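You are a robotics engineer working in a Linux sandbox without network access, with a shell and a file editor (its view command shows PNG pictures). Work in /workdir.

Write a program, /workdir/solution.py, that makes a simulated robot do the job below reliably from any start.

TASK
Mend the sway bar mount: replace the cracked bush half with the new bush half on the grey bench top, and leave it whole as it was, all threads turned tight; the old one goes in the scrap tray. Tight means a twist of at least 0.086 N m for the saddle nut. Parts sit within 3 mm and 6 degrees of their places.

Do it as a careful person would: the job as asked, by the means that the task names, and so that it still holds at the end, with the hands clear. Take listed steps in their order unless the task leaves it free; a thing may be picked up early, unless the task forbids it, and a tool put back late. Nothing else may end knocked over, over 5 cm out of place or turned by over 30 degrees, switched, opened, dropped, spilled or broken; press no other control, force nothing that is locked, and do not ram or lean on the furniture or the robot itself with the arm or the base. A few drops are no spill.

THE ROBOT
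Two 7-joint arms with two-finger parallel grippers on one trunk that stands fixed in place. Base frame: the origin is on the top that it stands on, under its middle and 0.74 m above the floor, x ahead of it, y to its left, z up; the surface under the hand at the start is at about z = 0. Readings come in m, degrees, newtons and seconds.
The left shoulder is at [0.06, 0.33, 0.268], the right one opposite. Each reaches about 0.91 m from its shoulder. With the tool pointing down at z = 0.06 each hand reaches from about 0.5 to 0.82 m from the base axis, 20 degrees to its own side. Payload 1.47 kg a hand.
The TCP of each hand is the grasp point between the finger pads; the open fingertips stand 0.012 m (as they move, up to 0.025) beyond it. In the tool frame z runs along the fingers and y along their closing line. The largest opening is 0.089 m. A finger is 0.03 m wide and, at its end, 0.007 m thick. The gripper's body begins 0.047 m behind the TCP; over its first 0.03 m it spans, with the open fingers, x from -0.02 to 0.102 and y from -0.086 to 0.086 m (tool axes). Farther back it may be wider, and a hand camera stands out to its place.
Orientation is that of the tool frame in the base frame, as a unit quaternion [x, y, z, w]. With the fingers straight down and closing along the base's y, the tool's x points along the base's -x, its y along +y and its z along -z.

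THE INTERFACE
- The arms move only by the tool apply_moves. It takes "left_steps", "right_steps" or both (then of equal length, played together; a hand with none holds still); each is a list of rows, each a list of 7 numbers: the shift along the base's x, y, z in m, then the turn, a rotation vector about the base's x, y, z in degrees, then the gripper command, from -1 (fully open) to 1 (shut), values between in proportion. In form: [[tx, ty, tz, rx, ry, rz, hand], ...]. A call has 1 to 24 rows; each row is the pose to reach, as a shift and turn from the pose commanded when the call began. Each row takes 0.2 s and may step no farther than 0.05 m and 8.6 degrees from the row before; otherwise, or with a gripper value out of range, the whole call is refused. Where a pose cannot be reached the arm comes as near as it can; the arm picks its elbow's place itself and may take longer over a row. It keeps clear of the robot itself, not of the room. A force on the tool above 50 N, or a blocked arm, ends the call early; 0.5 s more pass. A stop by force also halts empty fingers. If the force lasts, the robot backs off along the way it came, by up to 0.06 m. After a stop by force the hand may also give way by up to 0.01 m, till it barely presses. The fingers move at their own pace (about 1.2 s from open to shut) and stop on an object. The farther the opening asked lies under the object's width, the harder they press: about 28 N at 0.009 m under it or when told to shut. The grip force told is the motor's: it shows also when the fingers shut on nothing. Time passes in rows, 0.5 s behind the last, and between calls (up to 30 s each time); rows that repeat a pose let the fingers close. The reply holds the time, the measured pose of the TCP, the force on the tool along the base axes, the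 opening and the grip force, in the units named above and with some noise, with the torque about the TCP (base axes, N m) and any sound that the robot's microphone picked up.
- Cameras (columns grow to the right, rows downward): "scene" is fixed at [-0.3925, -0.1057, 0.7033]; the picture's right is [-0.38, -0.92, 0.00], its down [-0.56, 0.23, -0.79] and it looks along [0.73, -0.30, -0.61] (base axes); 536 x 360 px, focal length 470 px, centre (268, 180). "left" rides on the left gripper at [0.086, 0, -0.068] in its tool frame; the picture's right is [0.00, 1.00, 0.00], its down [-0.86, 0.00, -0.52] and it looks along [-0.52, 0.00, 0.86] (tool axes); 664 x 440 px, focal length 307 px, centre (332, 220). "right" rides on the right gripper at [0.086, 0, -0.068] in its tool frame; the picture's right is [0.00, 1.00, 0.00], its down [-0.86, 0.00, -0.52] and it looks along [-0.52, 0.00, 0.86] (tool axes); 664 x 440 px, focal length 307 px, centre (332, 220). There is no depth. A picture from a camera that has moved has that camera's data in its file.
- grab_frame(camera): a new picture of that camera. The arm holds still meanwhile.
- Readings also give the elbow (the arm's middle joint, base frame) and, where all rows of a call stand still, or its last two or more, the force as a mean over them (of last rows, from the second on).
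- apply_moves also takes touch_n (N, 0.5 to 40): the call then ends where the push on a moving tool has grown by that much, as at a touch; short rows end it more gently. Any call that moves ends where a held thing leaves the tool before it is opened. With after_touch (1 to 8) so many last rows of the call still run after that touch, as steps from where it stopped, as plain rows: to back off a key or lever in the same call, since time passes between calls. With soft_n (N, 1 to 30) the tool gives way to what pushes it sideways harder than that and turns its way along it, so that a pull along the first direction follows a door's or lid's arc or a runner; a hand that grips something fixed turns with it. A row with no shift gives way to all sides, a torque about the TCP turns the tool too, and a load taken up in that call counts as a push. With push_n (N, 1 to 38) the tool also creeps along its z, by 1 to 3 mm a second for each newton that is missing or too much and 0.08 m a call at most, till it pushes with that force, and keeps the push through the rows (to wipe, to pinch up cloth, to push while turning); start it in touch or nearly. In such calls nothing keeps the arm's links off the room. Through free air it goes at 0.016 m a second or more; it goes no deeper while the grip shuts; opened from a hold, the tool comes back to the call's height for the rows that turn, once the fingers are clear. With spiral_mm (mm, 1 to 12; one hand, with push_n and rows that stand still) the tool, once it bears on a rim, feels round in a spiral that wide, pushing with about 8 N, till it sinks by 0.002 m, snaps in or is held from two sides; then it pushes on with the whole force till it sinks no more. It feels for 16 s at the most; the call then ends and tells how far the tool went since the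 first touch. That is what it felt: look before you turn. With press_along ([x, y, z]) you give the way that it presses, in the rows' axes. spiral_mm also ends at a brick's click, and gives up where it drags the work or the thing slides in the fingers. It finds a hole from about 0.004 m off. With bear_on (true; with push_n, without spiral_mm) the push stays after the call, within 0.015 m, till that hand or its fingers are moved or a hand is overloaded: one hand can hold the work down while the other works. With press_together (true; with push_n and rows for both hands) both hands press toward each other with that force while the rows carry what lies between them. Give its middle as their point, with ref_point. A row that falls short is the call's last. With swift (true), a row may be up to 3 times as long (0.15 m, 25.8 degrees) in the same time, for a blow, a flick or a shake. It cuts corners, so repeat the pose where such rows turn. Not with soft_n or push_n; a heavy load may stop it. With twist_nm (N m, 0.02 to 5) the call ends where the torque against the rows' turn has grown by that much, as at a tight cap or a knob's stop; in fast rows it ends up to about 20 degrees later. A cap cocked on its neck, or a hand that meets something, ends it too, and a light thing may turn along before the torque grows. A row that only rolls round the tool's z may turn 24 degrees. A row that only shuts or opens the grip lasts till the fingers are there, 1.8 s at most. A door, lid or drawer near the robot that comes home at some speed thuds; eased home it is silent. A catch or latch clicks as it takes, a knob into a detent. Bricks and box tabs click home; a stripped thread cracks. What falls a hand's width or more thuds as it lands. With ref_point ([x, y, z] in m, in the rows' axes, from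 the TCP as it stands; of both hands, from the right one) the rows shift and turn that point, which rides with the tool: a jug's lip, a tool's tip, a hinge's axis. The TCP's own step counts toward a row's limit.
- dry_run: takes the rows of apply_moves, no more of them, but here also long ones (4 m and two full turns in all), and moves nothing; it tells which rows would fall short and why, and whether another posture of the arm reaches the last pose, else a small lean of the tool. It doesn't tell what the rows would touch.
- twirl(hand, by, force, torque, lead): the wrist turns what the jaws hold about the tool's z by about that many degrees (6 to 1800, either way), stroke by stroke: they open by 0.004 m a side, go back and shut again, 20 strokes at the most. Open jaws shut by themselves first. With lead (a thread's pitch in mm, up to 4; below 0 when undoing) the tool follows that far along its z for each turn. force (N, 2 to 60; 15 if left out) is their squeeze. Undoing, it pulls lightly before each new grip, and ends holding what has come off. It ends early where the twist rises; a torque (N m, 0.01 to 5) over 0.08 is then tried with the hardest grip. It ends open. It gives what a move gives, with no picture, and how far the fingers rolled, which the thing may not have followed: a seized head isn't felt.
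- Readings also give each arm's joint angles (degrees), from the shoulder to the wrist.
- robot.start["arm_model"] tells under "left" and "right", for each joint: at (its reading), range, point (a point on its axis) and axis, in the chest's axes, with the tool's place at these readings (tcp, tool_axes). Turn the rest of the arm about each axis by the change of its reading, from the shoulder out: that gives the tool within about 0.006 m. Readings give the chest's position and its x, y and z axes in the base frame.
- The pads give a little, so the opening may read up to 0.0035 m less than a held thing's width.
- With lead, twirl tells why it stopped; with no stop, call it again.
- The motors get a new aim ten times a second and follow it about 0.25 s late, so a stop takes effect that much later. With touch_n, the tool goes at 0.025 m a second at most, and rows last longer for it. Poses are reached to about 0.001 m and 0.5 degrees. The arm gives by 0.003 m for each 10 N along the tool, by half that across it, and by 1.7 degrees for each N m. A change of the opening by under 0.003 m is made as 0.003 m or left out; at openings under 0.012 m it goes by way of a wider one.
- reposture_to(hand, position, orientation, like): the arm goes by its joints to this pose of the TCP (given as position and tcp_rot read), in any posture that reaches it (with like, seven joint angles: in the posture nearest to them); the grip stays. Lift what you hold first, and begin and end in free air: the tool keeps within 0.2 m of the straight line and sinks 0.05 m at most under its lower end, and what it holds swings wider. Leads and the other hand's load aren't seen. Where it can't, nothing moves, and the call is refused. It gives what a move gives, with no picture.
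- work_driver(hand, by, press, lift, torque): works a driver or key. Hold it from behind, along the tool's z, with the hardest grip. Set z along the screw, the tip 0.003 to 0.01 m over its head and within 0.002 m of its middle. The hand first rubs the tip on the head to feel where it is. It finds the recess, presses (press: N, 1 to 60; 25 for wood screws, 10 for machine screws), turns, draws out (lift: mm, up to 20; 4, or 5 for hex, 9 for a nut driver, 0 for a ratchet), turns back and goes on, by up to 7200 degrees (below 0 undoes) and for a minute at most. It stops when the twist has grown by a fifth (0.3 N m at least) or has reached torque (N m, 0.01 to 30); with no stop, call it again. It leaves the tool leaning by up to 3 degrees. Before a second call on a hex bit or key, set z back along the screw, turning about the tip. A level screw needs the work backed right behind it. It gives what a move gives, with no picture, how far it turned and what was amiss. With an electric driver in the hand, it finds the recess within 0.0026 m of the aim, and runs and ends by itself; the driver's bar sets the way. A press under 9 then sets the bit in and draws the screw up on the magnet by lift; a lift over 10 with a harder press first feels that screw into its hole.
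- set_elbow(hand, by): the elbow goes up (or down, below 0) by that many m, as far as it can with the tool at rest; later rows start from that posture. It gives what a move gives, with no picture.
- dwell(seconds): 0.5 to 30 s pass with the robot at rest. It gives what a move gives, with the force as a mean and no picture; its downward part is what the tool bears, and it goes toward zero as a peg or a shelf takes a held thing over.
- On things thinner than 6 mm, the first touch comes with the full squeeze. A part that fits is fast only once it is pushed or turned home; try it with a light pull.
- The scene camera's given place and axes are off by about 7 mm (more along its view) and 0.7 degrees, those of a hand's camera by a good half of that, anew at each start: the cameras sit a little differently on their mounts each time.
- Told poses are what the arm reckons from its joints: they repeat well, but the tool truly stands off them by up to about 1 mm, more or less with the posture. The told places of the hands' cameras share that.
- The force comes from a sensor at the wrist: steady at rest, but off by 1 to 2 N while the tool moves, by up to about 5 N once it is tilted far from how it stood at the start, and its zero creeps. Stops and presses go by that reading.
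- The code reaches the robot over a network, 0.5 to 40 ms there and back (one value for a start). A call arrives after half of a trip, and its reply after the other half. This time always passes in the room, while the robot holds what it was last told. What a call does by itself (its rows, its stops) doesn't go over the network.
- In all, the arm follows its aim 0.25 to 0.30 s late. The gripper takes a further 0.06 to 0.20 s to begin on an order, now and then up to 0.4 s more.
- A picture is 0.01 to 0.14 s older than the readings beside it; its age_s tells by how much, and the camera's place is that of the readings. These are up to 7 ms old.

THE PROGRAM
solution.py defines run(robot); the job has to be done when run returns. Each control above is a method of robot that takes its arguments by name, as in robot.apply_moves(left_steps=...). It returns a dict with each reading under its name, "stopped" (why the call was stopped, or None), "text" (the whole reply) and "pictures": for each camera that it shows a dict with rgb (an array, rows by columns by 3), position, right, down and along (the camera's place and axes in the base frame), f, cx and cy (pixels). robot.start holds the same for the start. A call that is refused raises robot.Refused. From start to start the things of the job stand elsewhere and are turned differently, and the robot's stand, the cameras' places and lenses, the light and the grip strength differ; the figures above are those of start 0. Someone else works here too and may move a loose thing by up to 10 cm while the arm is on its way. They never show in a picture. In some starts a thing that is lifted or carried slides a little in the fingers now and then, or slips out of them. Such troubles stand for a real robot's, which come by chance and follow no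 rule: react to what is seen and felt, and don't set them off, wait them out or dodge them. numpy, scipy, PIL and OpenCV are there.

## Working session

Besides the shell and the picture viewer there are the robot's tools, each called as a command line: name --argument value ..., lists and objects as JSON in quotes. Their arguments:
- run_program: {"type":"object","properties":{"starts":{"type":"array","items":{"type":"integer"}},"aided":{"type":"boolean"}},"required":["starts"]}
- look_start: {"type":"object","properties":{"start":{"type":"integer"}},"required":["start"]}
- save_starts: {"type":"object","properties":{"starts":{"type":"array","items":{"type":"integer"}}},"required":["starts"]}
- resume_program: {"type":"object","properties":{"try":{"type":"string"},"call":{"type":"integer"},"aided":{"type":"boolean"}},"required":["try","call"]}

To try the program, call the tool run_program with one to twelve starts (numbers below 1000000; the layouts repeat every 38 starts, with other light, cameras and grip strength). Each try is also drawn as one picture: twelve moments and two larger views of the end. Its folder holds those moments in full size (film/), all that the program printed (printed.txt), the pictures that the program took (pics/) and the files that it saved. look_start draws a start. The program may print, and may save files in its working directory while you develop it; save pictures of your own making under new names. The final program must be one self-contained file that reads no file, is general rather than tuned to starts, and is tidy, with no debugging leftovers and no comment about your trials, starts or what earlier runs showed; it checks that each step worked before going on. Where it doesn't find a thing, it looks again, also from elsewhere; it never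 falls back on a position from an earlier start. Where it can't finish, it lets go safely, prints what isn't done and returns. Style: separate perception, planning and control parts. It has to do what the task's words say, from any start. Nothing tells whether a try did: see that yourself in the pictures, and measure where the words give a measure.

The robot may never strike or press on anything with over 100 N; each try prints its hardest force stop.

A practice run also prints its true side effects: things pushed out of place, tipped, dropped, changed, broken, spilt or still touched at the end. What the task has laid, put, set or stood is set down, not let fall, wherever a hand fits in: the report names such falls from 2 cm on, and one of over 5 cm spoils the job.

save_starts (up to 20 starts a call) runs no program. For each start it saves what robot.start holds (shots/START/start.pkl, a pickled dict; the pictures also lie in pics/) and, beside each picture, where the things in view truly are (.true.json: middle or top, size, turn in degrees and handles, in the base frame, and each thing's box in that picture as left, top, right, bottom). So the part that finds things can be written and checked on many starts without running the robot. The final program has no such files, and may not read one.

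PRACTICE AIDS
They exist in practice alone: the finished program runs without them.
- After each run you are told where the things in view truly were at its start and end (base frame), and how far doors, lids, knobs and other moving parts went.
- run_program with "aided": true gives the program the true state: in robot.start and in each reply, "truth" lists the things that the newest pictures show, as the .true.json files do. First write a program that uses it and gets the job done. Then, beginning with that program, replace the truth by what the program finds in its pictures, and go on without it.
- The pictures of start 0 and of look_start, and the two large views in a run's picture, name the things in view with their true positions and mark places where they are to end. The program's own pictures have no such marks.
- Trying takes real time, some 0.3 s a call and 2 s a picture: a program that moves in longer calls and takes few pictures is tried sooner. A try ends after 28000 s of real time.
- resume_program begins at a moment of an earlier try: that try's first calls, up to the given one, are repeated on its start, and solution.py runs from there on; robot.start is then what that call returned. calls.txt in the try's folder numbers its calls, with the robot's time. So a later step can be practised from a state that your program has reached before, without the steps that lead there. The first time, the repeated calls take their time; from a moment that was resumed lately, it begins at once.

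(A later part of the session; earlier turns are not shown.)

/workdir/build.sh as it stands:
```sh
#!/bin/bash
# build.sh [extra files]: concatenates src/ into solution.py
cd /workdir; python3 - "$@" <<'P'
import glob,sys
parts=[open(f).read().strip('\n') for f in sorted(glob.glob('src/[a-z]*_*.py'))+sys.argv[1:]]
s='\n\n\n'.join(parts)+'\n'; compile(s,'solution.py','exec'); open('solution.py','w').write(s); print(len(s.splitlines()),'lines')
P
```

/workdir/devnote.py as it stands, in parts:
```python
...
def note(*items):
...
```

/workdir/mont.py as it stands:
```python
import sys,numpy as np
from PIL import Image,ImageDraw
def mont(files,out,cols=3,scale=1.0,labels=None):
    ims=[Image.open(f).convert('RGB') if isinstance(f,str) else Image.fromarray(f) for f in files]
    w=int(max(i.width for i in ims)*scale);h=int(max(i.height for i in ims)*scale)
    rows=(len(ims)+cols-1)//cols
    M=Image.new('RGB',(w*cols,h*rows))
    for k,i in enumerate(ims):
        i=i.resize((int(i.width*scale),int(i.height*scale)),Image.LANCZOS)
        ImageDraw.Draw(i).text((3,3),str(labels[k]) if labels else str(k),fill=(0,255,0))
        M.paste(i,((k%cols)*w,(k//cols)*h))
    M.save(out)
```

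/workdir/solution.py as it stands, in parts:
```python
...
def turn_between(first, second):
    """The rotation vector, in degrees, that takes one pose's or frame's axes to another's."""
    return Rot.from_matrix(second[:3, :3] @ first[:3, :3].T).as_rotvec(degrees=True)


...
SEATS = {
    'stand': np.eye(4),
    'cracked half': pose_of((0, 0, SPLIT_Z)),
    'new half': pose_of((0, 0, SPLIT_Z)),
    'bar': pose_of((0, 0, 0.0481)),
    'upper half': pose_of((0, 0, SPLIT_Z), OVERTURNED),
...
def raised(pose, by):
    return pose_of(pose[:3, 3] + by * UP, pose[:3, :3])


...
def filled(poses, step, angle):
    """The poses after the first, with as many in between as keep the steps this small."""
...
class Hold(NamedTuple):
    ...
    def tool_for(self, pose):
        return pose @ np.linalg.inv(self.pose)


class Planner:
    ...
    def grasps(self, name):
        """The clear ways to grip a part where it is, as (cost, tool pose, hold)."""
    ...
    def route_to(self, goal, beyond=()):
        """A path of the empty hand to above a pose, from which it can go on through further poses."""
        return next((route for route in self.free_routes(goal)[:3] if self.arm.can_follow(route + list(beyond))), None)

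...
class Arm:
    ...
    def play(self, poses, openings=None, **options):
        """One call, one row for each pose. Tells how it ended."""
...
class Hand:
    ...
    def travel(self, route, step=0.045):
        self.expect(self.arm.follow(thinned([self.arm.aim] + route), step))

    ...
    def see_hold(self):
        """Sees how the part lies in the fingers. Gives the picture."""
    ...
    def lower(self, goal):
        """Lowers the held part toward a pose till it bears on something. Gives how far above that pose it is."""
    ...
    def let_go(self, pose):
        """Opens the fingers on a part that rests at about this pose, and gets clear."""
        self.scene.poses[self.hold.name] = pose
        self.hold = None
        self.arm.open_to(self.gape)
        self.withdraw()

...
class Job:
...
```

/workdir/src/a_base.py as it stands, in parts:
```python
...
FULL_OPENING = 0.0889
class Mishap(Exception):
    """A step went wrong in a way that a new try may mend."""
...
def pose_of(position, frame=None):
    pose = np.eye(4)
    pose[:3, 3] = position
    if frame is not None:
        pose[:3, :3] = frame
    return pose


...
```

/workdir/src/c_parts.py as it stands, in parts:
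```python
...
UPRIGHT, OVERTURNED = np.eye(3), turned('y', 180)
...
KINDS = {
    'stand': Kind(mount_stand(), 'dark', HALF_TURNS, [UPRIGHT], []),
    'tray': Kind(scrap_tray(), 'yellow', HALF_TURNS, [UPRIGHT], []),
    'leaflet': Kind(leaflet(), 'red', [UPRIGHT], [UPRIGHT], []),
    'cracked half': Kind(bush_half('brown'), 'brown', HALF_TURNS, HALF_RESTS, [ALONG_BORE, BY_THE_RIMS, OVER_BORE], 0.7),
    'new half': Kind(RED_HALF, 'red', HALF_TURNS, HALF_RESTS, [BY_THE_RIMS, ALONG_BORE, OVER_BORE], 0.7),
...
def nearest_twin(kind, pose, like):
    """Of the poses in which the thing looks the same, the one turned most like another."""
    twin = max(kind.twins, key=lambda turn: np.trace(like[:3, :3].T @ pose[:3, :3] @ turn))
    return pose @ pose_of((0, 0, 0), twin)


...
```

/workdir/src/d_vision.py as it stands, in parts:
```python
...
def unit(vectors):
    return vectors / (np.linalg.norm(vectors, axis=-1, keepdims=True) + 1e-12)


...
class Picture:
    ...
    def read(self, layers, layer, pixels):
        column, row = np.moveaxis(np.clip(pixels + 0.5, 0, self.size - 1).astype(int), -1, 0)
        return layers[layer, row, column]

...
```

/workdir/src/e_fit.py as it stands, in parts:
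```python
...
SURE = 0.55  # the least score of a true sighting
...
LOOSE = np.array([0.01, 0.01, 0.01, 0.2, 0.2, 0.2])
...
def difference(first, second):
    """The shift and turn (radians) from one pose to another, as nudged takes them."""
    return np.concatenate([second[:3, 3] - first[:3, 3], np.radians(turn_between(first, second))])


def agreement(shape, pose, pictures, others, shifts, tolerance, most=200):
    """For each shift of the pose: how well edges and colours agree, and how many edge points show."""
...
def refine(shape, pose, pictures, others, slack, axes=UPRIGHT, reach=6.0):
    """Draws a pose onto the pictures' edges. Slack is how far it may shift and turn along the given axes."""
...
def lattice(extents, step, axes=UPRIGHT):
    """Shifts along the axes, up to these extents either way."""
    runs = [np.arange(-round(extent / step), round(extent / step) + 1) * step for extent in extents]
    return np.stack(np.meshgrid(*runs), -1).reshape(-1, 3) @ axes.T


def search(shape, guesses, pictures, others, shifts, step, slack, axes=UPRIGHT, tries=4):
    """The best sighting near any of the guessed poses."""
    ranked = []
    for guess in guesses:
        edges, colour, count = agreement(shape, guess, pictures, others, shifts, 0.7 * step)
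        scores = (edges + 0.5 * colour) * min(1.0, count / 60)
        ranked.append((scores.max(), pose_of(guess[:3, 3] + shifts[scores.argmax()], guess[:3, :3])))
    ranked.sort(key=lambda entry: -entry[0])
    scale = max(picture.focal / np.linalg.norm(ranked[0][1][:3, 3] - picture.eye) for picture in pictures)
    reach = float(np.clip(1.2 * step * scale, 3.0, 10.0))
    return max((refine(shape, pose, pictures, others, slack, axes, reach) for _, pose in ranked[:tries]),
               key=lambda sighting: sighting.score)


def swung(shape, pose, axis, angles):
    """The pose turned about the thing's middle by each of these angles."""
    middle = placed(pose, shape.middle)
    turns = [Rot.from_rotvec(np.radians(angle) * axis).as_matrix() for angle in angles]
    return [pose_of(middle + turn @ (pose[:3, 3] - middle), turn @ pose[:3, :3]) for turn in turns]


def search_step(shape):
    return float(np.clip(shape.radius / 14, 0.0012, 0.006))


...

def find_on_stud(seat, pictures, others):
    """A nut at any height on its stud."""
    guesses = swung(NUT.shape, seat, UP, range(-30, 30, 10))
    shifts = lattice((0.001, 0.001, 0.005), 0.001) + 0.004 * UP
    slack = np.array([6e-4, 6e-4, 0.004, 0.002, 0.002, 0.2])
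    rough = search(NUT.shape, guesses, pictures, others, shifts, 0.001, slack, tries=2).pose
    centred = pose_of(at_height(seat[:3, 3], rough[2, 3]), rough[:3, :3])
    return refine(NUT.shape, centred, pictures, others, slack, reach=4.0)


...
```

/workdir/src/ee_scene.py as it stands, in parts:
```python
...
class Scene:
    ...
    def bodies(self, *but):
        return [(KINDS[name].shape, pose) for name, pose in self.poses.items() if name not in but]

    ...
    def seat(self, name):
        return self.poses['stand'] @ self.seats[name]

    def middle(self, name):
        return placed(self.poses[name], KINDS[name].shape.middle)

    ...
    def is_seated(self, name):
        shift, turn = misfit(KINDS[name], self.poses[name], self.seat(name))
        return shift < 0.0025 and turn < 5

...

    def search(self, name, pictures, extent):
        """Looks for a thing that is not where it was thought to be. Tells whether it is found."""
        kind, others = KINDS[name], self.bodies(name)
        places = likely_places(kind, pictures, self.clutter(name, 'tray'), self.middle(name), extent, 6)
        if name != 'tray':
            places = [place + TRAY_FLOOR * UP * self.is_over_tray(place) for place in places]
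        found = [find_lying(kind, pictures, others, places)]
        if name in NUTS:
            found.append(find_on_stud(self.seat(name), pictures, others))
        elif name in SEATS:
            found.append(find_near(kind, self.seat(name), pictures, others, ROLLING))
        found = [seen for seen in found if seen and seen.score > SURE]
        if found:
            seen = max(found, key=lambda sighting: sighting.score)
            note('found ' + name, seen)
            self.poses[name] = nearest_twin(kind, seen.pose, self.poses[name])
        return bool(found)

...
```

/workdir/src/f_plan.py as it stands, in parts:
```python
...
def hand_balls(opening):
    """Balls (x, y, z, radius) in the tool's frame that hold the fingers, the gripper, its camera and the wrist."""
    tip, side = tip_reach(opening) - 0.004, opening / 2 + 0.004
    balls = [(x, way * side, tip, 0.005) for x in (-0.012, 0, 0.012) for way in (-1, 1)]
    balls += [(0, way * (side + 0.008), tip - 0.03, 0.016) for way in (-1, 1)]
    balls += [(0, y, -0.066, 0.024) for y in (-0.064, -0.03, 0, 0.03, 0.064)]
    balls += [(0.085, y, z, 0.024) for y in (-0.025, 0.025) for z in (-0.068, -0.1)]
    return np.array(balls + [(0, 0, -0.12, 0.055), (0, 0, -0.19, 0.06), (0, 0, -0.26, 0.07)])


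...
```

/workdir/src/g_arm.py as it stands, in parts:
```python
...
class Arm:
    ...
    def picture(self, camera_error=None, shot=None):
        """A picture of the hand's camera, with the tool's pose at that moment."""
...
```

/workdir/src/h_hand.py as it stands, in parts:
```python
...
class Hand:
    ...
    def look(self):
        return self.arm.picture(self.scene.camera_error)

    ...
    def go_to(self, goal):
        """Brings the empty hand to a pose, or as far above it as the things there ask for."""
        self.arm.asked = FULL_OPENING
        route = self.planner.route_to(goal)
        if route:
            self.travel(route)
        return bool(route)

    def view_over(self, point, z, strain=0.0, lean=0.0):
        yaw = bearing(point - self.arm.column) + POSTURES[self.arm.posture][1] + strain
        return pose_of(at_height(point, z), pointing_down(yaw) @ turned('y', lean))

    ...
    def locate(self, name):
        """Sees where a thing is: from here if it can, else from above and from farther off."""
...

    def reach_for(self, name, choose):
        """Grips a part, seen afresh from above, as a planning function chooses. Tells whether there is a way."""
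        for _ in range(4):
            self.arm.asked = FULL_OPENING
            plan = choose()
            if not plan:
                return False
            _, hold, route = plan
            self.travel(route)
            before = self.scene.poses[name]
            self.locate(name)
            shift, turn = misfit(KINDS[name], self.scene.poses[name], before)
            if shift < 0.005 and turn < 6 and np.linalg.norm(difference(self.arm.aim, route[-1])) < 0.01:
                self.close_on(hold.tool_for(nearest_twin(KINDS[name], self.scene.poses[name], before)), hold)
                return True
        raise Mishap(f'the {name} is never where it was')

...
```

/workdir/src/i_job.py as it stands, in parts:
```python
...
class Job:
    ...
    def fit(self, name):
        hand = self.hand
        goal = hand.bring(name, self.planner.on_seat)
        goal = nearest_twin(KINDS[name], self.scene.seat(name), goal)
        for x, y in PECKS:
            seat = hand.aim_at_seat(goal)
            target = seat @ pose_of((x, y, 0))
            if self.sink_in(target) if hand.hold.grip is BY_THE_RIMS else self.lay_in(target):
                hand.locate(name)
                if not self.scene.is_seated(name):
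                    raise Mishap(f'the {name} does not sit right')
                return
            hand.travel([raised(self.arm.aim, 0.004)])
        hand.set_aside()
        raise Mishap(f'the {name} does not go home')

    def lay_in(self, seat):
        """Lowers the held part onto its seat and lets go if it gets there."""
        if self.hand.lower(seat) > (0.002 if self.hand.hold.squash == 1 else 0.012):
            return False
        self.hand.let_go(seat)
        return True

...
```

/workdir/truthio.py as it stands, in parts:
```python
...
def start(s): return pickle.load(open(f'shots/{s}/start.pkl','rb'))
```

```bash
cd /workdir
sed -n '/STEP fit the bar/,$p' runs/024_start0/log.txt | grep -v "^pic" | cut -c1-260 | head -70
```

```text
STEP fit the bar 401.3 9
bar [ 0.3464 -0.5244  0.0228] y-100.2 t2.3 e0.81 c1.00 n191 s0.87
grip bar 0.0608 [0.2, 0.1, 2.2] -5.8736 [0.5127, 0.2027, 0.442]
held bar [ 0.2123 -0.254   0.0921] y-44.3 t0.6 e0.78 c1.00 n183 s0.86 [0.1, -0.2, 0.2, -6.4, 2.4, -11.9]
stand [ 0.2123 -0.2548  0.0003] y-44.9 t0.1 e0.80 c0.90 n289 s0.83
offset [-0.1971, 0.2723, 0.0382, -0.5811, -0.1224, 0.4268]
down touch [-0.4008, 0.0865, 0.1835] [0.0, -0.2, -3.3]
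bar [ 0.2122 -0.254   0.0483] y-44.6 t6.8 e0.73 c0.96 n171 s0.81
STEP fit the upper half 430.6 10
upper half [ 3.030e-01 -1.654e-01 -2.000e-04] y60.1 t180.0 e0.80 c0.98 n177 s0.86
grip upper half 0.0403 [-0.2, 0.2, 2.7] -3.9795 [0.5, 0.9, 1.4]
held upper half [ 0.2126 -0.255   0.0835] y135.1 t179.6 e0.81 c0.88 n124 s0.84 [-0.4, -0.0, -0.1, 1.8, 2.8, -3.7]
stand [ 2.125e-01 -2.554e-01  2.000e-04] y-45.0 t0.2 e0.66 c0.95 n559 s0.76
offset [0.1, -0.3, -0.0, -0.6, 1.9, -2.3]
down touch [0.4, 1.3, 11.5] [-0.6, 0.1, 0.3]
down touch [-0.5, -1.0, 11.8] [-0.6, 0.1, -0.3]
upper half [ 0.2143 -0.2544  0.0489] y135.3 t179.8 e0.59 c0.96 n146 s0.71
STEP fit the clamp 454.5 11
no: [0.2082, -0.2592, 0.0766] 80 right hand would fall short: row 20, 21, 22, 23, 24 (row 20: the arm would meet the robot's body; short by 0.005 m and 4.0 degrees; no clear posture reaches the last pose from here; it does with the tool turned by [9.0, 9.0, 7.
no: [0.2082, -0.2592, 0.0766] 80 right hand would fall short: row 18, 19, 20, 21, 22, 23, 24 (row 18: the arm would meet the robot's body; short by 0.012 m and 5.0 degrees; no clear posture reaches the last pose from here; it does with the tool turned by [9.0,
no: [0.2082, -0.2592, 0.0766] -100 right hand would fall short: row 20, 21, 22 (row 20: the arm would meet the robot's body; short by 0.035 m and 1.0 degrees; no clear posture reaches the last pose from here; it does with the tool turned by [-2.0, 28.0, 11.0] 
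no: [0.2082, -0.2592, 0.0766] -100 right hand would fall short: row 22, 23 (row 22: the arm would meet the robot's body; short by 0.025 m and 10.0 degrees; no clear posture reaches the last pose from here; it does with the tool turned by [-2.0, 28.0, 11.0] deg
no: [0.285, -0.4251, 0.0275] 153 right hand would fall short: row 6, 7, 8, 9 (row 6: joint 6, 7 at its end (1 is at the shoulder); short by 0.013 m and 2.0 degrees; another posture of the arm reaches the last pose)
no: [0.285, -0.4251, 0.0275] 153 right hand would fall short: row 7, 8, 9 (row 7: joint 6, 7 at its end (1 is at the shoulder); short by 0.054 m and 20.0 degrees; another posture of the arm reaches the last pose)
no: [0.285, -0.4251, 0.0275] 153 right hand would fall short: row 8, 9, 10, 11 (row 8: joint 6, 7 at its end (1 is at the shoulder); short by 0.018 m and 2.0 degrees; another posture of the arm reaches the last pose)
clamp [ 2.870e-01 -4.197e-01  3.000e-04] y159.8 t0.0 e0.87 c1.00 n310 s0.91
grip clamp 0.0692 [-0.4, 0.0, 1.3] -28.6529 [0.5155, -0.2928, 0.374]
held clamp [ 0.2872 -0.4348  0.0109] y159.8 t0.1 e0.81 c0.99 n279 s0.87 [0.1, 0.0, -0.4, 1.4, 3.5, -3.0]
down touch [0.2, 0.1, 0.7] [0.0, -0.1, -1.9]
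clamp [ 2.871e-01 -4.346e-01  2.000e-04] y159.8 t0.0 e0.87 c1.00 n309 s0.91
no: [0.2082, -0.2592, 0.0766] 80 right hand would fall short: row 12, 13, 14, 15, 16 (row 12: joint 1, 5 at its end (1 is at the shoulder); short by 0.011 m and 6.0 degrees; no clear posture reaches the last pose from here; it does with the tool turned by [9.0
no: [0.2082, -0.2592, 0.0766] 80 right hand would fall short: row 9, 10, 11, 12, 13, 14, 15, 16, 17 (row 9: the arm would meet the robot's body; short by 0.029 m and 10.0 degrees; no clear posture reaches the last pose from here; it does with the tool turned b
no: [0.2082, -0.2592, 0.0766] -100 right hand would fall short: row 8, 9, 10, 11, 12, 13, 14 (row 8: the arm would meet the robot's body; short by 0.009 m and 1.0 degrees; no clear posture reaches the last pose from here; it does with the tool turned by [-2.0,
no: [0.2082, -0.2592, 0.0766] -100 right hand would fall short: row 12, 13 (row 12: the arm would meet the robot's body; short by 0.034 m and 5.0 degrees; no clear posture reaches the last pose from here; it does with the tool turned by [-2.0, 28.0, 11.0] degr
no: [0.285, -0.4403, 0.0275] 156 right hand would fall short: row 6, 7 (row 6: joint 2, 6, 7 at its end (1 is at the shoulder); short by 0.002 m and 25.0 degrees; another posture of the arm reaches the last pose)
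posture plain [-28.9, -29.6, -0.7, 119.6, -0.5, 90.0, 0.5]
no: [0.2082, -0.2592, 0.0766] 20 right hand would fall short: row 11, 12, 13, 14, 15, 16, 17, 18, 19 (row 11: joint 4 at its end (1 is at the shoulder); short by 0.003 m and 3.0 degrees; no clear posture reaches the last pose from here; it does with the tool t
no: [0.2082, -0.2592, 0.0766] 20 right hand would fall short: row 9, 10, 11, 12, 13, 14, 15, 16, 17, 18, 19, 20 (row 9: the arm would meet the robot's body; short by 0.007 m and 4.0 degrees; no clear posture reaches the last pose from here; it does with the to
no: [0.2082, -0.2592, 0.0766] 20 right hand would fall short: row 11, 12, 13, 14, 15, 16, 17 (row 11: the arm would meet the robot's body; short by 0.05 m and 4.0 degrees; no clear posture reaches the last pose from here; it does with the tool turned by [9.0, 
no: [0.2082, -0.2592, 0.0766] 20 right hand would fall short: row 13, 14, 15, 16 (row 13: joint 2, 4 at its end (1 is at the shoulder); short by 0.011 m and 1.0 degrees; no clear posture reaches the last pose from here; it does with the tool turned by [9.0, 9.
no: [0.2082, -0.2592, 0.0766] -160 right hand would fall short: row 11, 12, 13, 14, 15, 16, 17 (row 11: the arm would meet the robot's body; short by 0.05 m and 4.0 degrees; no clear posture reaches the last pose from here)
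no: [0.2082, -0.2592, 0.0766] -160 right hand would fall short: row 13, 14, 15, 16 (row 13: joint 2, 4 at its end (1 is at the shoulder); short by 0.012 m and 1.0 degrees; no clear posture reaches the last pose from here)
clamp [ 2.870e-01 -4.343e-01  3.000e-04] y159.9 t0.0 e0.82 c1.00 n311 s0.88
grip clamp 0.0692 [-0.2, 0.1, 1.1] -85.4722 [0.2692, 0.0465, 0.0164]
held clamp [ 0.3028 -0.4645  0.0103] y-80.0 t0.6 e0.83 c0.90 n279 s0.86 [0.0, 0.0, -0.2, 2.5, 12.0, -2.4]
down touch [0.4, -0.4, 0.9] [0.1, -0.1, -2.1]
clamp [ 3.023e-01 -4.646e-01  1.000e-04] y-79.9 t0.0 e0.88 c1.00 n311 s0.92
no: [0.2082, -0.2592, 0.0766] 20 right hand would fall short: row 6, 7, 8, 9, 10, 11, 12, 13, 14, 15, 16, 17 (row 6: joint 4 at its end (1 is at the shoulder); short by 0.017 m and 1.0 degrees; no clear posture reaches the last pose from here; it does with the
no: [0.2082, -0.2592, 0.0766] 20 right hand would fall short: row 6, 7, 8, 9, 10, 11, 12, 13, 14 (row 6: the arm would meet the robot's body; short by 0.009 m and 1.0 degrees; no clear posture reaches the last pose from here; it does with the tool turned by [9
no: [0.2082, -0.2592, 0.0766] 20 right hand would fall short: row 10, 11, 12, 13, 14, 15, 16, 17, 18, 19, 20, 21 (row 10: joint 4 at its end (1 is at the shoulder); short by 0.006 m and 4.0 degrees; no clear posture reaches the last pose from here; it does wit
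no: [0.2082, -0.2592, 0.0766] 20 right hand would fall short: row 17, 18, 19, 20, 21, 22, 23 (row 17: the arm would meet the robot's body; short by 0.018 m and 16.0 degrees; no clear posture reaches the last pose from here; it does with the tool turned by [9.0
no: [0.2082, -0.2592, 0.0766] -160 right hand would fall short: row 10, 11, 12, 13, 14, 15, 16, 17, 18, 19, 20, 21 (row 10: joint 4 at its end (1 is at the shoulder); short by 0.017 m and 1.0 degrees; no clear posture reaches the last pose from here)
no: [0.2082, -0.2592, 0.0766] -160 right hand would fall short: row 10, 11, 12, 13, 14, 15, 16, 17, 18 (row 10: the arm would meet the robot's body; short by 0.013 m and 1.0 degrees; no clear posture reaches the last pose from here)
posture tucked [75.3, -29.5, -72.0, 94.7, 151.9, -94.6, -86.5]
no: [0.2082, -0.2592, 0.0766] 80 right hand would fall short: row 8, 9, 10, 11, 12, 13, 14, 15, 16, 17, 18, 19, 20 (row 8: the arm would meet the robot's body; short by 0.01 m and 1.0 degrees; no clear posture reaches the last pose from here; it does with the 
no: [0.2082, -0.2592, 0.0766] 80 right hand would fall short: row 15, 16, 17 (row 15: the arm would meet the robot's body; short by 0.021 m and 3.0 degrees; no clear posture reaches the last pose from here; it does with the tool turned by [9.0, 9.0, 7.0] degre
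no: [0.2082, -0.2592, 0.0766] -100 right hand would fall short: row 11, 12, 13, 14, 15, 16, 17, 18, 19, 20 (row 11: the arm would meet the robot's body; short by 0.009 m and 1.0 degrees; no clear posture reaches the last pose from here; it does with the tool t
no: [0.2082, -0.2592, 0.0766] -100 right hand would fall short: row 15, 16, 17 (row 15: the arm would meet the robot's body; short by 0.028 m and 5.0 degrees; no clear posture reaches the last pose from here; it does with the tool turned by [-2.0, 28.0, 11.0] 
no: [0.2082, -0.2592, 0.0766] 80 right hand would fall short: row 11, 12, 13, 14, 15, 16, 17, 18, 19, 20, 21 (row 11: the arm would meet the robot's body; short by 0.013 m and 13.0 degrees; no clear posture reaches the last pose from here; it does with the too
no: [0.2082, -0.2592, 0.0766] 80 right hand would fall short: row 20, 21, 22, 23 (row 20: the arm would meet the robot's body; short by 0.014 m and 14.0 degrees; no clear posture reaches the last pose from here; it does with the tool turned by [9.0, 9.0, 7.0] 
clamp [ 3.028e-01 -4.652e-01  3.000e-04] y-79.9 t0.0 e0.87 c1.00 n311 s0.91
grip clamp 0.0692 [-0.1, 0.4, 1.1] -80.8679 [0.1776, -0.3367, 0.0094]
held clamp [ 0.3032 -0.4654  0.0109] y-19.8 t0.1 e0.81 c1.00 n279 s0.88 [0.2, 0.0, -0.3, 2.8, 4.1, -1.6]
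down touch [0.2, -0.2, 0.8] [0.2, 0.0, -2.1]
clamp [ 3.031e-01 -4.653e-01  1.000e-04] y-19.9 t0.0 e0.87 c1.00 n309 s0.91
no: [0.2082, -0.2592, 0.0766] -100 right hand would fall short: row 8, 9, 10, 11, 12, 13, 14, 15 (row 8: the arm would meet the robot's body; short by 0.046 m and 0.0 degrees; no clear posture reaches the last pose from here; it does with the tool turned by [-
no: [0.2082, -0.2592, 0.0766] -100 right hand would fall short: row 14, 15 (row 14: the arm would meet the robot's body; short by 0.034 m and 4.0 degrees; no clear posture reaches the last pose from here; it does with the tool turned by [-2.0, 28.0, 11.0] degr
no: [0.2082, -0.2592, 0.0766] 80 right hand would fall short: row 7, 8, 9, 10, 11, 12, 13, 14, 15, 16 (row 7: the arm would meet the robot's body; short by 0.025 m and 10.0 degrees; no clear posture reaches the last pose from here; it does with the tool turned
no: [0.2082, -0.2592, 0.0766] 80 right hand would fall short: row 14, 15, 16, 17, 18, 19 (row 14: the arm would meet the robot's body; short by 0.023 m and 7.0 degrees; no clear posture reaches the last pose from here; it does with the tool turned by [9.0, 9.0
no: [0.301, -0.471, 0.0274] 160 right hand would fall short: row 6, 7 (row 6: joint 6, 7 at its end (1 is at the shoulder); short by 0.001 m and 31.0 degrees; another posture of the arm reaches the last pose)
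```

```bash
cd /workdir && cat > t8.py <<'P'
from dev import *
import builtins; builtins.note=lambda *a:None
d='runs/024_start0'
st=pickle.load(open(d+'/state11.pkl','rb')); err=st['err']; stand=st['poses']['stand']
fs=sorted(glob.glob(d+'/pics/*_right.png')); print([f[-13:-10] for f in fs])
ims=[cv2.resize(cv2.imread(f)[100:400,170:490],(640,600),interpolation=cv2.INTER_CUBIC) for f in fs[5:7]]
b=cv2.imread(sorted(glob.glob(d+'/film/*'))[-1]); print(b.shape)
cv2.imwrite('/tmp/o.png',np.hstack(ims+[cv2.resize(b[150:300,220:400],(720,600),interpolation=cv2.INTER_CUBIC)]))
P
python3 t8.py
```

```text
['236', '244', '251', '255', '263', '270', '284', '292', '296', '319', '327', '332', '358', '365', '369', '393', '400', '405', '431', '438', '443']
(400, 640, 3)
```

View /tmp/o.png

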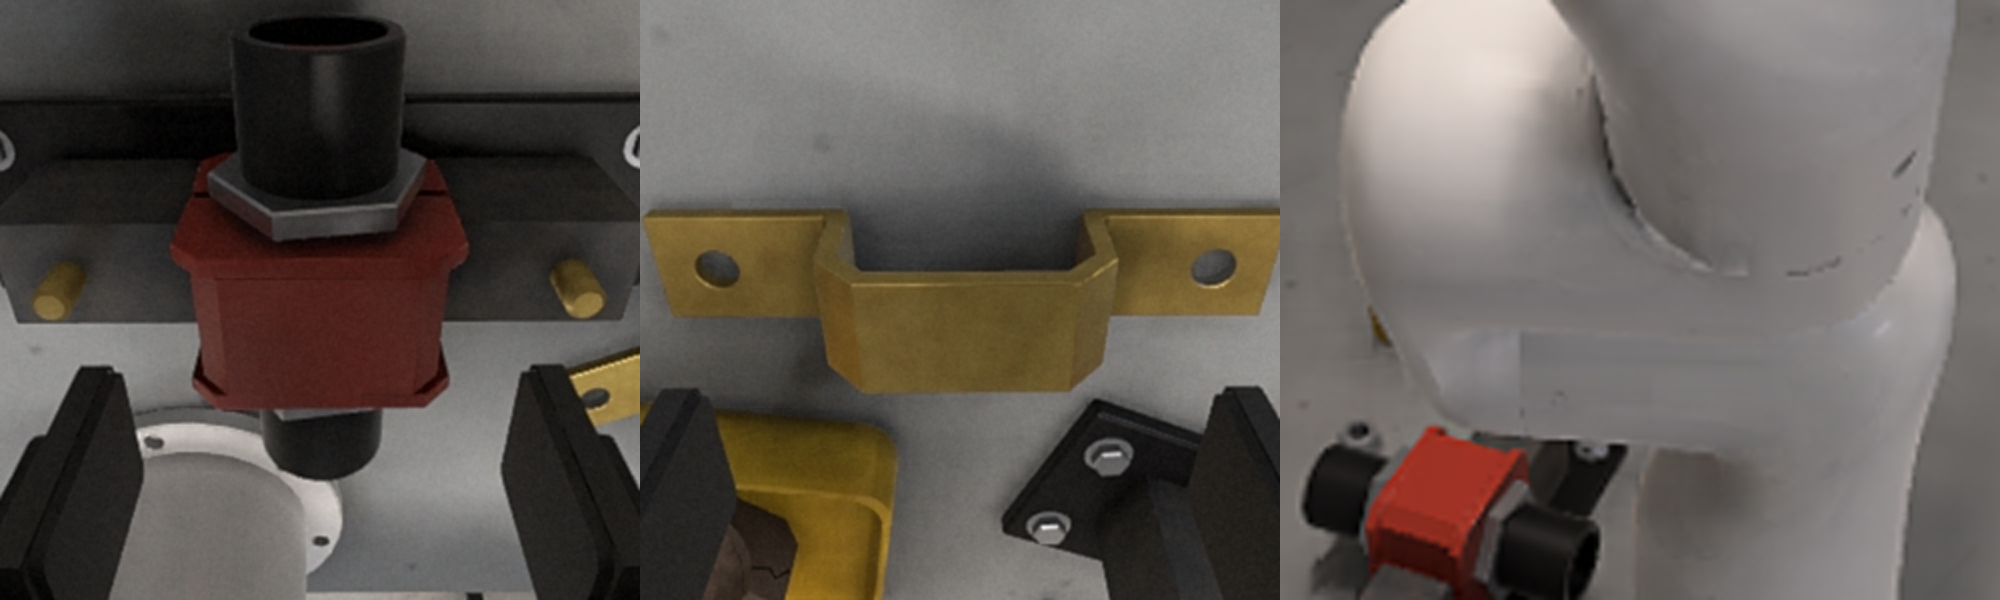

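```bash
cd /workdir && cat > ed.py <<'P'
def sub(f,a,b,n=1):
    f='/workdir/src/'+f if '/' not in f else f
    s=open(f).read(); assert s.count(a)>=1,(f,a[:60]); open(f,'w').write(s.replace(a,b) if n==0 else s.replace(a,b,n))
def between(f,a,b,new):
    """replaces from the text a up to (not including) the text b"""
    f='/workdir/src/'+f; s=open(f).read(); i=s.index(a); j=s.index(b,i+1) if b else len(s); open(f,'w').write(s[:i]+new+s[j:])
P
python3 - <<'P'
from ed import *
sub('f_plan.py',"opening / 2 + 0.004\n","opening / 2 + 0.0055\n")
sub('f_plan.py',"(side + 0.008)","(side + 0.0095)")
between('e_fit.py','def search(shape','def swung','''def rank(shape, guesses, pictures, others, shifts, step):
    """The guessed poses, each moved by its best shift, the best first."""
    ranked = []
    for guess in guesses:
        edges, colour, count = agreement(shape, guess, pictures, others, shifts, 0.7 * step)
        scores = (edges + 0.5 * colour) * min(1.0, count / 60)
        ranked.append((scores.max(), pose_of(guess[:3, 3] + shifts[scores.argmax()], guess[:3, :3])))
    return [pose for _, pose in sorted(ranked, key=lambda entry: -entry[0])]


def search(shape, guesses, pictures, others, shifts, step, slack, axes=UPRIGHT, tries=4):
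    """The best sighting near any of the guessed poses."""
    ranked = rank(shape, guesses, pictures, others, shifts, step)
    scale = max(picture.focal / np.linalg.norm(ranked[0][:3, 3] - picture.eye) for picture in pictures)
    reach = float(np.clip(1.2 * step * scale, 3.0, 10.0))
    return max((refine(shape, pose, pictures, others, slack, axes, reach) for pose in ranked[:tries]),
               key=lambda sighting: sighting.score)


''')
sub('e_fit.py','def find_on_stud','''def find_in_space(shape, guess, pictures, others):
    """The thing about where it is expected, with its height and lean, from views of two sides."""
    step = search_step(shape)
    return search(shape, [guess], pictures, others, lattice([2.5 * step] * 3, step), step, LOOSE)


def find_askew(shape, guesses, pictures, others):
    """The thing near one of these poses, however it leans there, from views of two sides."""
    for angle, spacing, count in ((30, 3.0, 4), (15, 2.0, 2), (7, 1.0, 2)):
        step = spacing * search_step(shape)
        turns = lattice([angle] * 3, angle)
        guesses = [swung(shape, guess, unit(turn), [np.linalg.norm(turn)])[0] for guess in guesses for turn in turns]
        guesses = rank(shape, guesses, pictures, others, lattice([count * step] * 3, step), step)[:4]
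    return search(shape, guesses, pictures, others, np.zeros((1, 3)), step, LOOSE)


def find_on_stud''')
sub('ee_scene.py','    def search(self','''    def measure(self, name, pictures):
        """Fits a thing at its seat without taking its height and lean for granted. Tells whether it is there."""
        shape, others = KINDS[name].shape, self.bodies(name)
        seen = find_in_space(shape, self.poses[name], pictures, others)
        if seen.score < SURE + 0.15:
            seen = max(seen, find_askew(shape, [self.poses[name]], pictures, others), key=lambda found: found.score)
        note(name, seen, 1000 * difference(np.linalg.inv(self.poses['stand']) @ self.seat(name), np.linalg.inv(self.poses['stand']) @ nearest_twin(KINDS[name], seen.pose, self.seat(name))))
        if seen.score > SURE:
            self.poses[name] = seen.pose
        return seen.score > SURE

    def search(self''')
sub('h_hand.py','    def reach_for','''    def two_views(self, point):
        """Pictures of a place from two sides."""
        self.arm.asked = FULL_OPENING
        first = float(np.clip(self.arm.wound, -65, 65))
        pictures = []
        for strain in (first, first - math.copysign(75, first)):
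            if self.go_to(self.view_over(point, 0.12, strain)):
                pictures.append(self.look())
        return pictures

    def measure(self, name):
        """Sees just how a thing sits in the mount."""
        pictures = self.two_views(self.scene.middle(name))
        if len(pictures) < 2 or not self.scene.measure(name, pictures):
            self.locate(name)

    def reach_for''')
sub('i_job.py',"""                hand.locate(name)
                if not self.scene.is_seated(name):
                    raise Mishap(f'the {name} does not sit right')""","""                hand.measure(name)
                if not self.scene.is_seated(name):
                    raise Mishap(f'the {name} does not sit right')""")
sub('i_job.py',"hand.hold.squash == 1 else 0.012","hand.hold.squash == 1 else 0.015")
P
python3 resume.py 020_start0 9
```

```text
1930 lines
020_start0 call 195
```

resume_program --try "020_start0" --call 195

```text
start 0: the program ran to its end; ended at 797 s after 228 calls; force stops 0; side effects: none; picture: runs/025_start0/film.png
truly, at the start (base frame, m): bush half middle [0.204, -0.476, 0.014], turned 85.0 degrees; bar stub middle [0.212, -0.255, 0.048], turned -45.0 degrees; bush half middle [0.212, -0.255, 0.063], turned -45.0 degrees; saddle clamp middle [0.212, -0.255, 0.066], turned -45.0 degrees; saddle nut middle [0.165, -0.208, 0.061], turned -45.0 degrees; saddle nut middle [0.259, -0.301, 0.061], turned -45.0 degrees; cracked bush half middle [0.212, -0.255, 0.034], turned -45.0 degrees; tray top [0.422, -0.352, 0.004], turned 152.0 degrees; leaflet middle [0.404, -0.029, 0.133], turned -42.0 degrees; scrap tray middle [0.422, -0.352, 0.015], turned 152.0 degrees
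truly, at the end (base frame, m): bush half middle [0.213, -0.254, 0.034], turned -45.0 degrees; bar stub middle [0.213, -0.254, 0.047], turned -45.0 degrees; bush half middle [0.212, -0.255, 0.061], turned 135.0 degrees; saddle clamp middle [0.213, -0.255, 0.066], turned -45.0 degrees; saddle nut middle [0.165, -0.208, 0.061], turned -16.0 degrees; saddle nut middle [0.259, -0.301, 0.061], turned -15.0 degrees; cracked bush half middle [0.417, -0.352, 0.018], turned -60.0 degrees; tray top [0.422, -0.352, 0.004], turned 152.0 degrees; scrap tray middle [0.422, -0.352, 0.015], turned 152.0 degrees; leaflet middle [0.404, -0.029, 0.133], turned -42.0 degrees
MISHAP the upper half does not sit right
MISHAP the upper half does not sit right
The mount is mended.
```

```bash
cd /workdir
sed -n '/STEP fit the bar/,$p' runs/025_start0/log.txt | grep -v "^pic\|^stand\|^offset" | cut -c1-220
```

```text
STEP fit the bar 401.3 9
bar [ 0.3463 -0.5244  0.0228] y-100.3 t4.4 e0.80 c1.00 n194 s0.87
grip bar 0.0608 [0.1, 0.1, 0.6] -5.6895 [0.265, 0.2303, 0.4326]
held bar [ 0.2124 -0.2544  0.0925] y-44.1 t0.6 e0.77 c1.00 n181 s0.85 [-0.3, -0.3, 0.1, -5.4, 2.3, -11.2]
down touch [-0.1969, 0.4504, 0.1263] [0.1, 0.4, -3.5]
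bar [ 0.2122 -0.2541  0.0464] y-44.7 t16.6 e0.80 c0.97 n462 s0.86 [-0.8, 0.5, -2.0, -4.4, -288.8, 2.5]
STEP fit the upper half 434.5 10
no: [0.309, -0.1686, 0.0265] 177 right hand would fall short: row 4, 5, 6, 7, 8 (row 4: joint 6, 7 at its end (1 is at the shoulder); short by 0.01 m and 9.0 degrees; another posture of the arm reaches the last pose)
upper half [ 3.031e-01 -1.656e-01 -1.000e-04] y59.9 t180.0 e0.82 c0.99 n142 s0.88
grip upper half 0.0305 [0.3, 0.7, 2.2] 85.8602 [0.6, 0.5, 1.0]
held upper half [ 0.3042 -0.1657  0.0108] y-59.8 t179.7 e0.84 c0.90 n95 s0.86 [-0.0, 0.0, -0.1, 0.7, 1.9, -5.9]
down touch [0.3, 0.8, 0.1] [-0.2, 0.3, 1.1]
upper half [ 0.3038 -0.165  -0.    ] y-60.3 t180.0 e0.79 c1.00 n157 s0.86
no: [0.2125, -0.2549, 0.0768] -101 right hand would fall short: row 15 (row 15: the arm would meet the robot's body; short by 0.012 m and 0.0 degrees; no clear posture reaches the last pose from here; it does with the to
no: [0.2125, -0.2549, 0.0768] -101 right hand would fall short: row 14 (row 14: the arm would meet the robot's body; short by 0.012 m and 0.0 degrees; no clear posture reaches the last pose from here; it does with the to
upper half [ 3.038e-01 -1.655e-01 -2.000e-04] y-60.3 t180.0 e0.74 c1.00 n178 s0.83
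grip upper half 0.0403 [-0.2, 0.3, 2.5] 55.7174 [0.2, -0.4, 1.7]
no: [0.2125, -0.2549, 0.0785] -101 right hand would fall short: row 11 (row 11: the arm would meet the robot's body; short by 0.011 m and 0.0 degrees; no clear posture reaches the last pose from here; it does with the to
held upper half [ 0.2125 -0.2559  0.0798] y-44.6 t179.6 e0.84 c0.90 n124 s0.86 [0.1, -0.0, -0.1, 0.7, 3.6, -3.4]
down touch [0.1, -0.9, 12.0] [-0.3, 0.3, 1.5]
down touch [0.4, -0.2, -5.0] [0.2, -0.1, 1.4]
upper half [ 0.2132 -0.2549  0.0464] y-45.0 t178.9 e0.75 c0.98 n297 s0.82 [0.5, 0.6, -2.5, 2.7, 20.1, -1.7]
MISHAP the upper half does not sit right
no: [0.2136, -0.2553, 0.0741] -101 right hand would fall short: row 3 (row 3: the arm would meet the robot's body; short by 0.005 m and 3.0 degrees; no clear posture reaches the last pose from here; it does with the tool
no: [0.2124, -0.255, 0.0766] -101 right hand would fall short: row 10 (row 10: the arm would meet the robot's body; short by 0.006 m and 4.0 degrees; no clear posture reaches the last pose from here; it does with the too
upper half [ 0.2133 -0.2548  0.0465] y-44.9 t178.9 e0.82 c0.91 n146 s0.85
grip upper half 0.058 [0.2, -0.1, 0.8] 79.1599 [-0.4844, 0.5397, -0.3225]
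no: [0.2124, -0.255, 0.0762] -101 right hand would fall short: row 7 (row 7: the arm would meet the robot's body; short by 0.006 m and 4.0 degrees; no clear posture reaches the last pose from here; it does with the tool 
held upper half [ 0.2122 -0.2546  0.0765] y-44.4 t179.7 e0.86 c0.91 n141 s0.87 [0.0, -0.0, -0.1, 8.1, 4.6, -7.8]
down touch [0.1, 0.5, -2.3] [-0.1, 0.0, 0.0]
upper half [ 0.2125 -0.2544  0.0463] y-45.2 t179.2 e0.74 c0.99 n287 s0.82 [-0.3, 0.4, -2.7, 2.6, 14.8, -4.9]
MISHAP the upper half does not sit right
no: [0.2124, -0.255, 0.0766] -101 right hand would fall short: row 8 (row 8: the arm would meet the robot's body; short by 0.006 m and 4.0 degrees; no clear posture reaches the last pose from here; it does with the tool 
upper half [ 0.2126 -0.2549  0.0463] y-45.0 t179.2 e0.80 c0.91 n146 s0.84
grip upper half 0.058 [0.0, 0.0, 0.7] 78.8863 [-0.7, -0.5, 0.0]
no: [0.213, -0.2544, 0.0766] -101 right hand would fall short: row 5 (row 5: the arm would meet the robot's body; short by 0.004 m and 4.0 degrees; no clear posture reaches the last pose from here; it does with the tool 
held upper half [ 0.2113 -0.255   0.0769] y-44.4 t179.8 e0.84 c0.91 n140 s0.86 [-0.2, -0.0, -0.1, 1.7, -1.8, -1.6]
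down touch [-0.3, 0.1, -2.4] [0.6, 0.0, 0.7]
upper half [ 0.2125 -0.2549  0.0465] y-44.7 t179.7 e0.76 c0.98 n297 s0.83 [0.0, 0.0, -2.4, 3.7, 4.3, 3.1]
STEP fit the clamp 533.6 11
clamp [ 2.873e-01 -4.197e-01  3.000e-04] y159.8 t0.0 e0.85 c0.99 n310 s0.89
grip clamp 0.0692 [-0.4, 0.0, 1.3] -28.7043 [-0.7, -0.1, -0.0]
held clamp [ 0.2121 -0.2552  0.088 ] y-45.1 t0.9 e0.84 c0.98 n279 s0.88 [0.1, 0.1, -0.3, -1.6, 9.3, -3.4]
down touch [-0.1, -0.8, 0.4] [0.0, -0.1, -2.2]
clamp [ 0.2126 -0.2548  0.0494] y-45.1 t0.2 e0.86 c0.99 n454 s0.90 [-0.0, 0.2, 0.1, 4.5, -1.1, -4.4]
STEP tighten the first nut 564.2 12
first nut [ 0.2265 -0.1484  0.    ] y36.5 t0.0 e0.81 c0.81 n125 s0.81
grip first nut 0.0168 [0.01, -0.09, 0.4] 79.0361 [-0.0982, 0.0479, -0.0534]
held first nut [ 0.1658 -0.2082  0.087 ] y74.7 t0.4 e0.77 c0.77 n71 s0.77 [-0.5, -0.0, 0.0, -0.0, -0.7, 0.3]
down touch [-0.4, 0.4, 7.5] [-0.1, -0.1, 0.6]
down touch [-0.2, 0.5, 7.4] [-0.3, 0.2, 0.7]
pull 3.3 -5.81
stroke 7.5 0.02 [-5.3, 2.5, 0.3]
stroke 7.0 0.02 [-6.4, 2.1, 1.0]
stroke 6.5 0.03 [-6.6, 2.3, 0.8]
stroke 6.0 0.03 [-6.4, 1.9, 1.5]
stroke 5.5 0.02 [-6.0, 1.9, 1.0]
stroke 5.0 0.03 [-6.7, 2.2, 0.8]
stroke 4.5 0.01 [-7.1, 1.6, 1.3]
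stroke 4.0 0.03 [-6.6, 2.4, 1.0]
stroke 3.5 0.03 [-6.7, 2.5, 0.8]
stroke 3.0 0.02 [-6.7, 2.4, 1.1]
stroke 2.5 0.04 [-7.0, 2.5, 1.1]
stroke done 2.0 0.02 0.04 [-7.0, 3.2, 0.3]
stroke done 1.5 0.03 0.03 [-6.2, 3.3, 0.2]
stroke twist 1.0 0.03 -0.02 [-0.4, -0.2, 0.9]
twists [0.0, 0.0, 0.08, 0.06, 0.17, 0.19]
first nut [ 0.1655 -0.2082  0.0539] y-17.0 t0.1 e0.75 c0.75 n125 s0.75
STEP tighten the second nut 680.9 13
second nut [ 0.3184 -0.2414 -0.    ] y39.7 t0.0 e0.79 c0.79 n128 s0.79
grip second nut 0.0168 [0.21, 0.11, 0.5] -9.2077 [-0.5658, -0.155, 0.1586]
held second nut [ 0.2582 -0.3012  0.0822] y75.1 t0.1 e0.81 c0.81 n69 s0.81 [-1.2, 0.0, 0.0, -0.4, -1.4, -1.0]
down touch [-0.8, 0.3, 7.3] [0.4, 0.1, 0.8]
down touch [-0.7, 0.3, 7.3] [-0.5, 0.8, 1.5]
pull 5.0 -4.76
stroke 7.5 0.03 [-3.3, -2.0, 2.7]
stroke 7.0 0.02 [-3.4, -1.4, 3.0]
stroke 6.5 0.03 [-3.0, -2.1, 2.7]
stroke 6.0 0.04 [-5.2, -1.0, 3.2]
stroke 5.5 0.04 [-3.5, -4.3, 0.2]
stroke 5.0 0.04 [-3.8, -1.5, 3.2]
stroke 4.5 0.03 [-4.2, -1.8, 2.9]
stroke 4.0 0.04 [-5.5, -0.5, 3.7]
stroke 3.5 0.03 [-5.8, -0.5, 3.1]
stroke 3.0 0.02 [-4.1, -1.7, 3.2]
stroke 2.5 0.0 [-4.0, -1.7, 2.9]
stroke done 2.0 0.03 0.03 [-5.0, -0.2, 3.0]
stroke done 1.5 0.03 0.03 [-2.6, -1.7, 0.5]
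stroke twist 1.0 0.01 -0.08 [-0.3, 0.1, 0.3]
twists [0.0, 0.0, 0.15, 0.18]
second nut [ 0.259  -0.3014  0.0537] y-14.4 t0.1 e0.75 c0.75 n127 s0.75
STEP check the mount 794.5 14
clamp [ 0.2136 -0.2552  0.0493] y-45.1 t0.2 e0.90 c0.97 n223 s0.92
upper half [ 0.2128 -0.2551  0.0466] y-45.2 t179.7 e0.80 c1.00 n73 s0.87
bar [ 0.213  -0.2543  0.0463] y-44.7 t15.4 e0.84 c0.93 n151 s0.87
first nut [ 0.1656 -0.2086  0.0541] y-73.5 t0.1 e0.75 c0.75 n134 s0.75
second nut [ 0.2596 -0.3015  0.0542] y-83.6 t0.1 e0.76 c0.76 n107 s0.76
```

View /workdir/runs/025_start0/film.png

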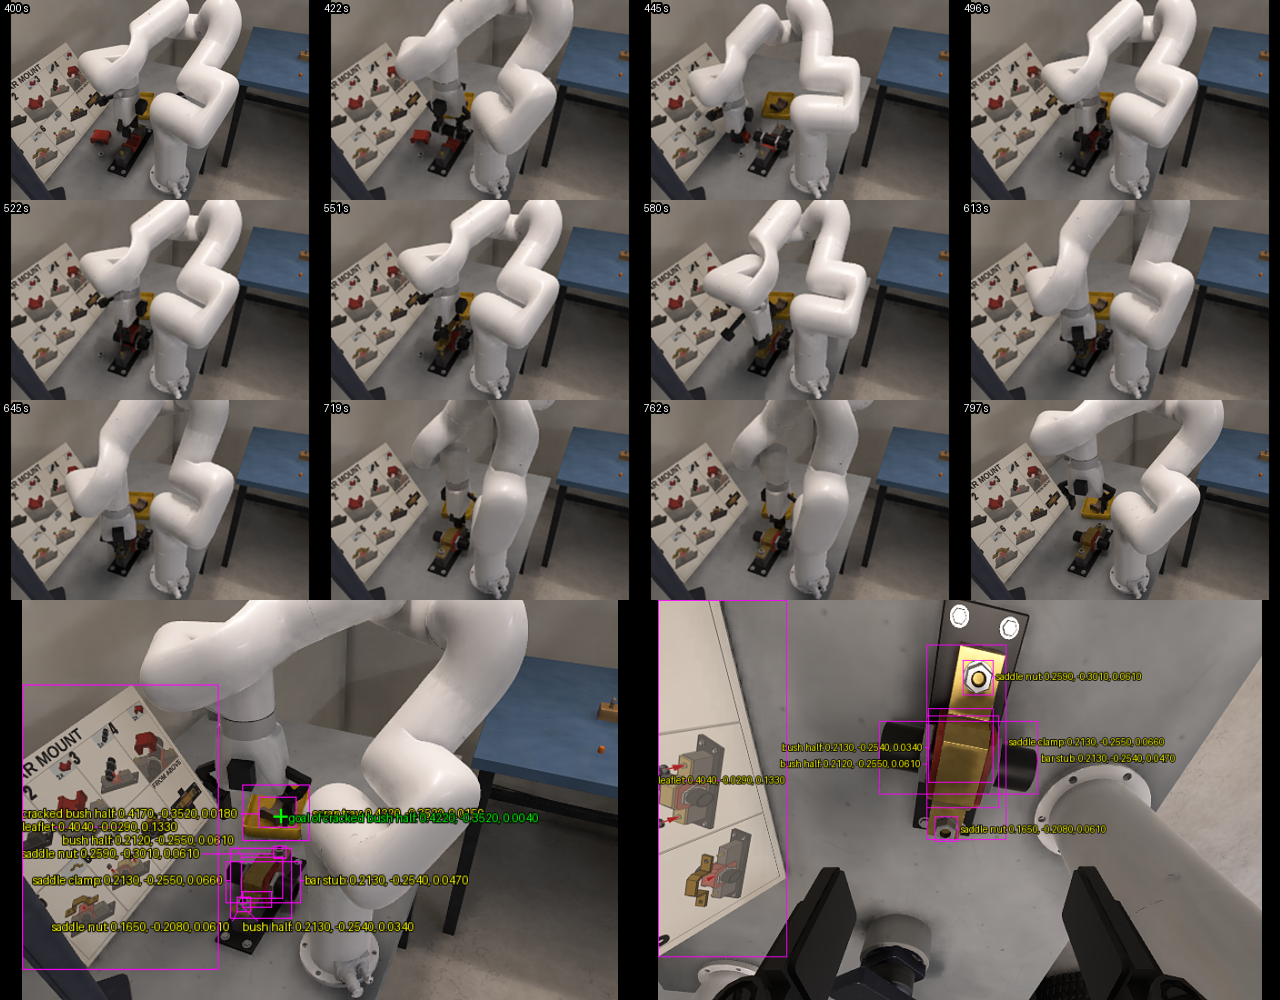

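```bash
cd /workdir
cat > /tmp/expbar.py <<'P'


def _exp(self, name=None):
    hand = self.hand; name = 'bar'
    def rel(k):
        l = nearest_twin(KINDS[k], np.linalg.inv(self.scene.poses['stand']) @ self.scene.poses[k], SEATS[k])
        return (1000 * l[:3, 3]).round(1).tolist(), float(turn_between(SEATS[k], l).round(1)[1])
    def see():
        pics = hand.two_views(self.scene.middle('bar'))
        out = []
        for k in WATCH:
            self.scene.measure(k, pics); out.append(rel(k))
        return out
    def truth():
        hand.go_to(hand.view_over(self.scene.middle('bar'), .2))
        return [(x['name'][:5], x['centre'][2], x.get('tilt')) for x in self.arm.robot.grab_frame(camera='right').get('truth', []) if 'stub' in x['name'] or 'bush' in x['name']]
    print('first', see(), truth())
    for roll in ROLLS:
        def choose():
            _, tool, hold = next(g for g in self.planner.grasps('bar') if g[1][2, 2] < -.95)
            return tool, hold, self.planner.route_to(tool, [tool])
        hand.reach_for('bar', choose)
        S = self.scene.poses['stand']
        goal = nearest_twin(KINDS[name], self.scene.seat(name), self.scene.poses['bar'])
        target = pose_of(goal[:3, 3], Rot.from_rotvec(np.radians(roll) * S[:3, 1]).as_matrix() @ goal[:3, :3])
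        if LIFT:
            hand.travel([raised(self.arm.aim, LIFT)], .004)
            hand.see_hold()
            gap = hand.lower(target)
        else:
            t = hand.hold.tool_for(target)
            self.arm.play(filled([self.arm.aim, t], .001, 1.5) + [t] * 2); gap = 0
        hand.see_hold(); held = rel('bar'); f = self.arm.force
        hand.let_go(target)
        a = see()
        self.arm.robot.dwell(seconds=15)
        print(roll, 'gap %.1f' % (1000 * gap), f, 'held', held, '->', a, see(), truth())
P
python3 resume.py 020_start0 6 7 && cat /tmp/expbar.py >> solution.py && cat >> solution.py <<'P'
Job.take_off = _exp
WATCH, ROLLS, LIFT = ['bar', 'cracked half'], [3, 0, 2], .015
P
```

```text
1930 lines
020_start0 call 135
```

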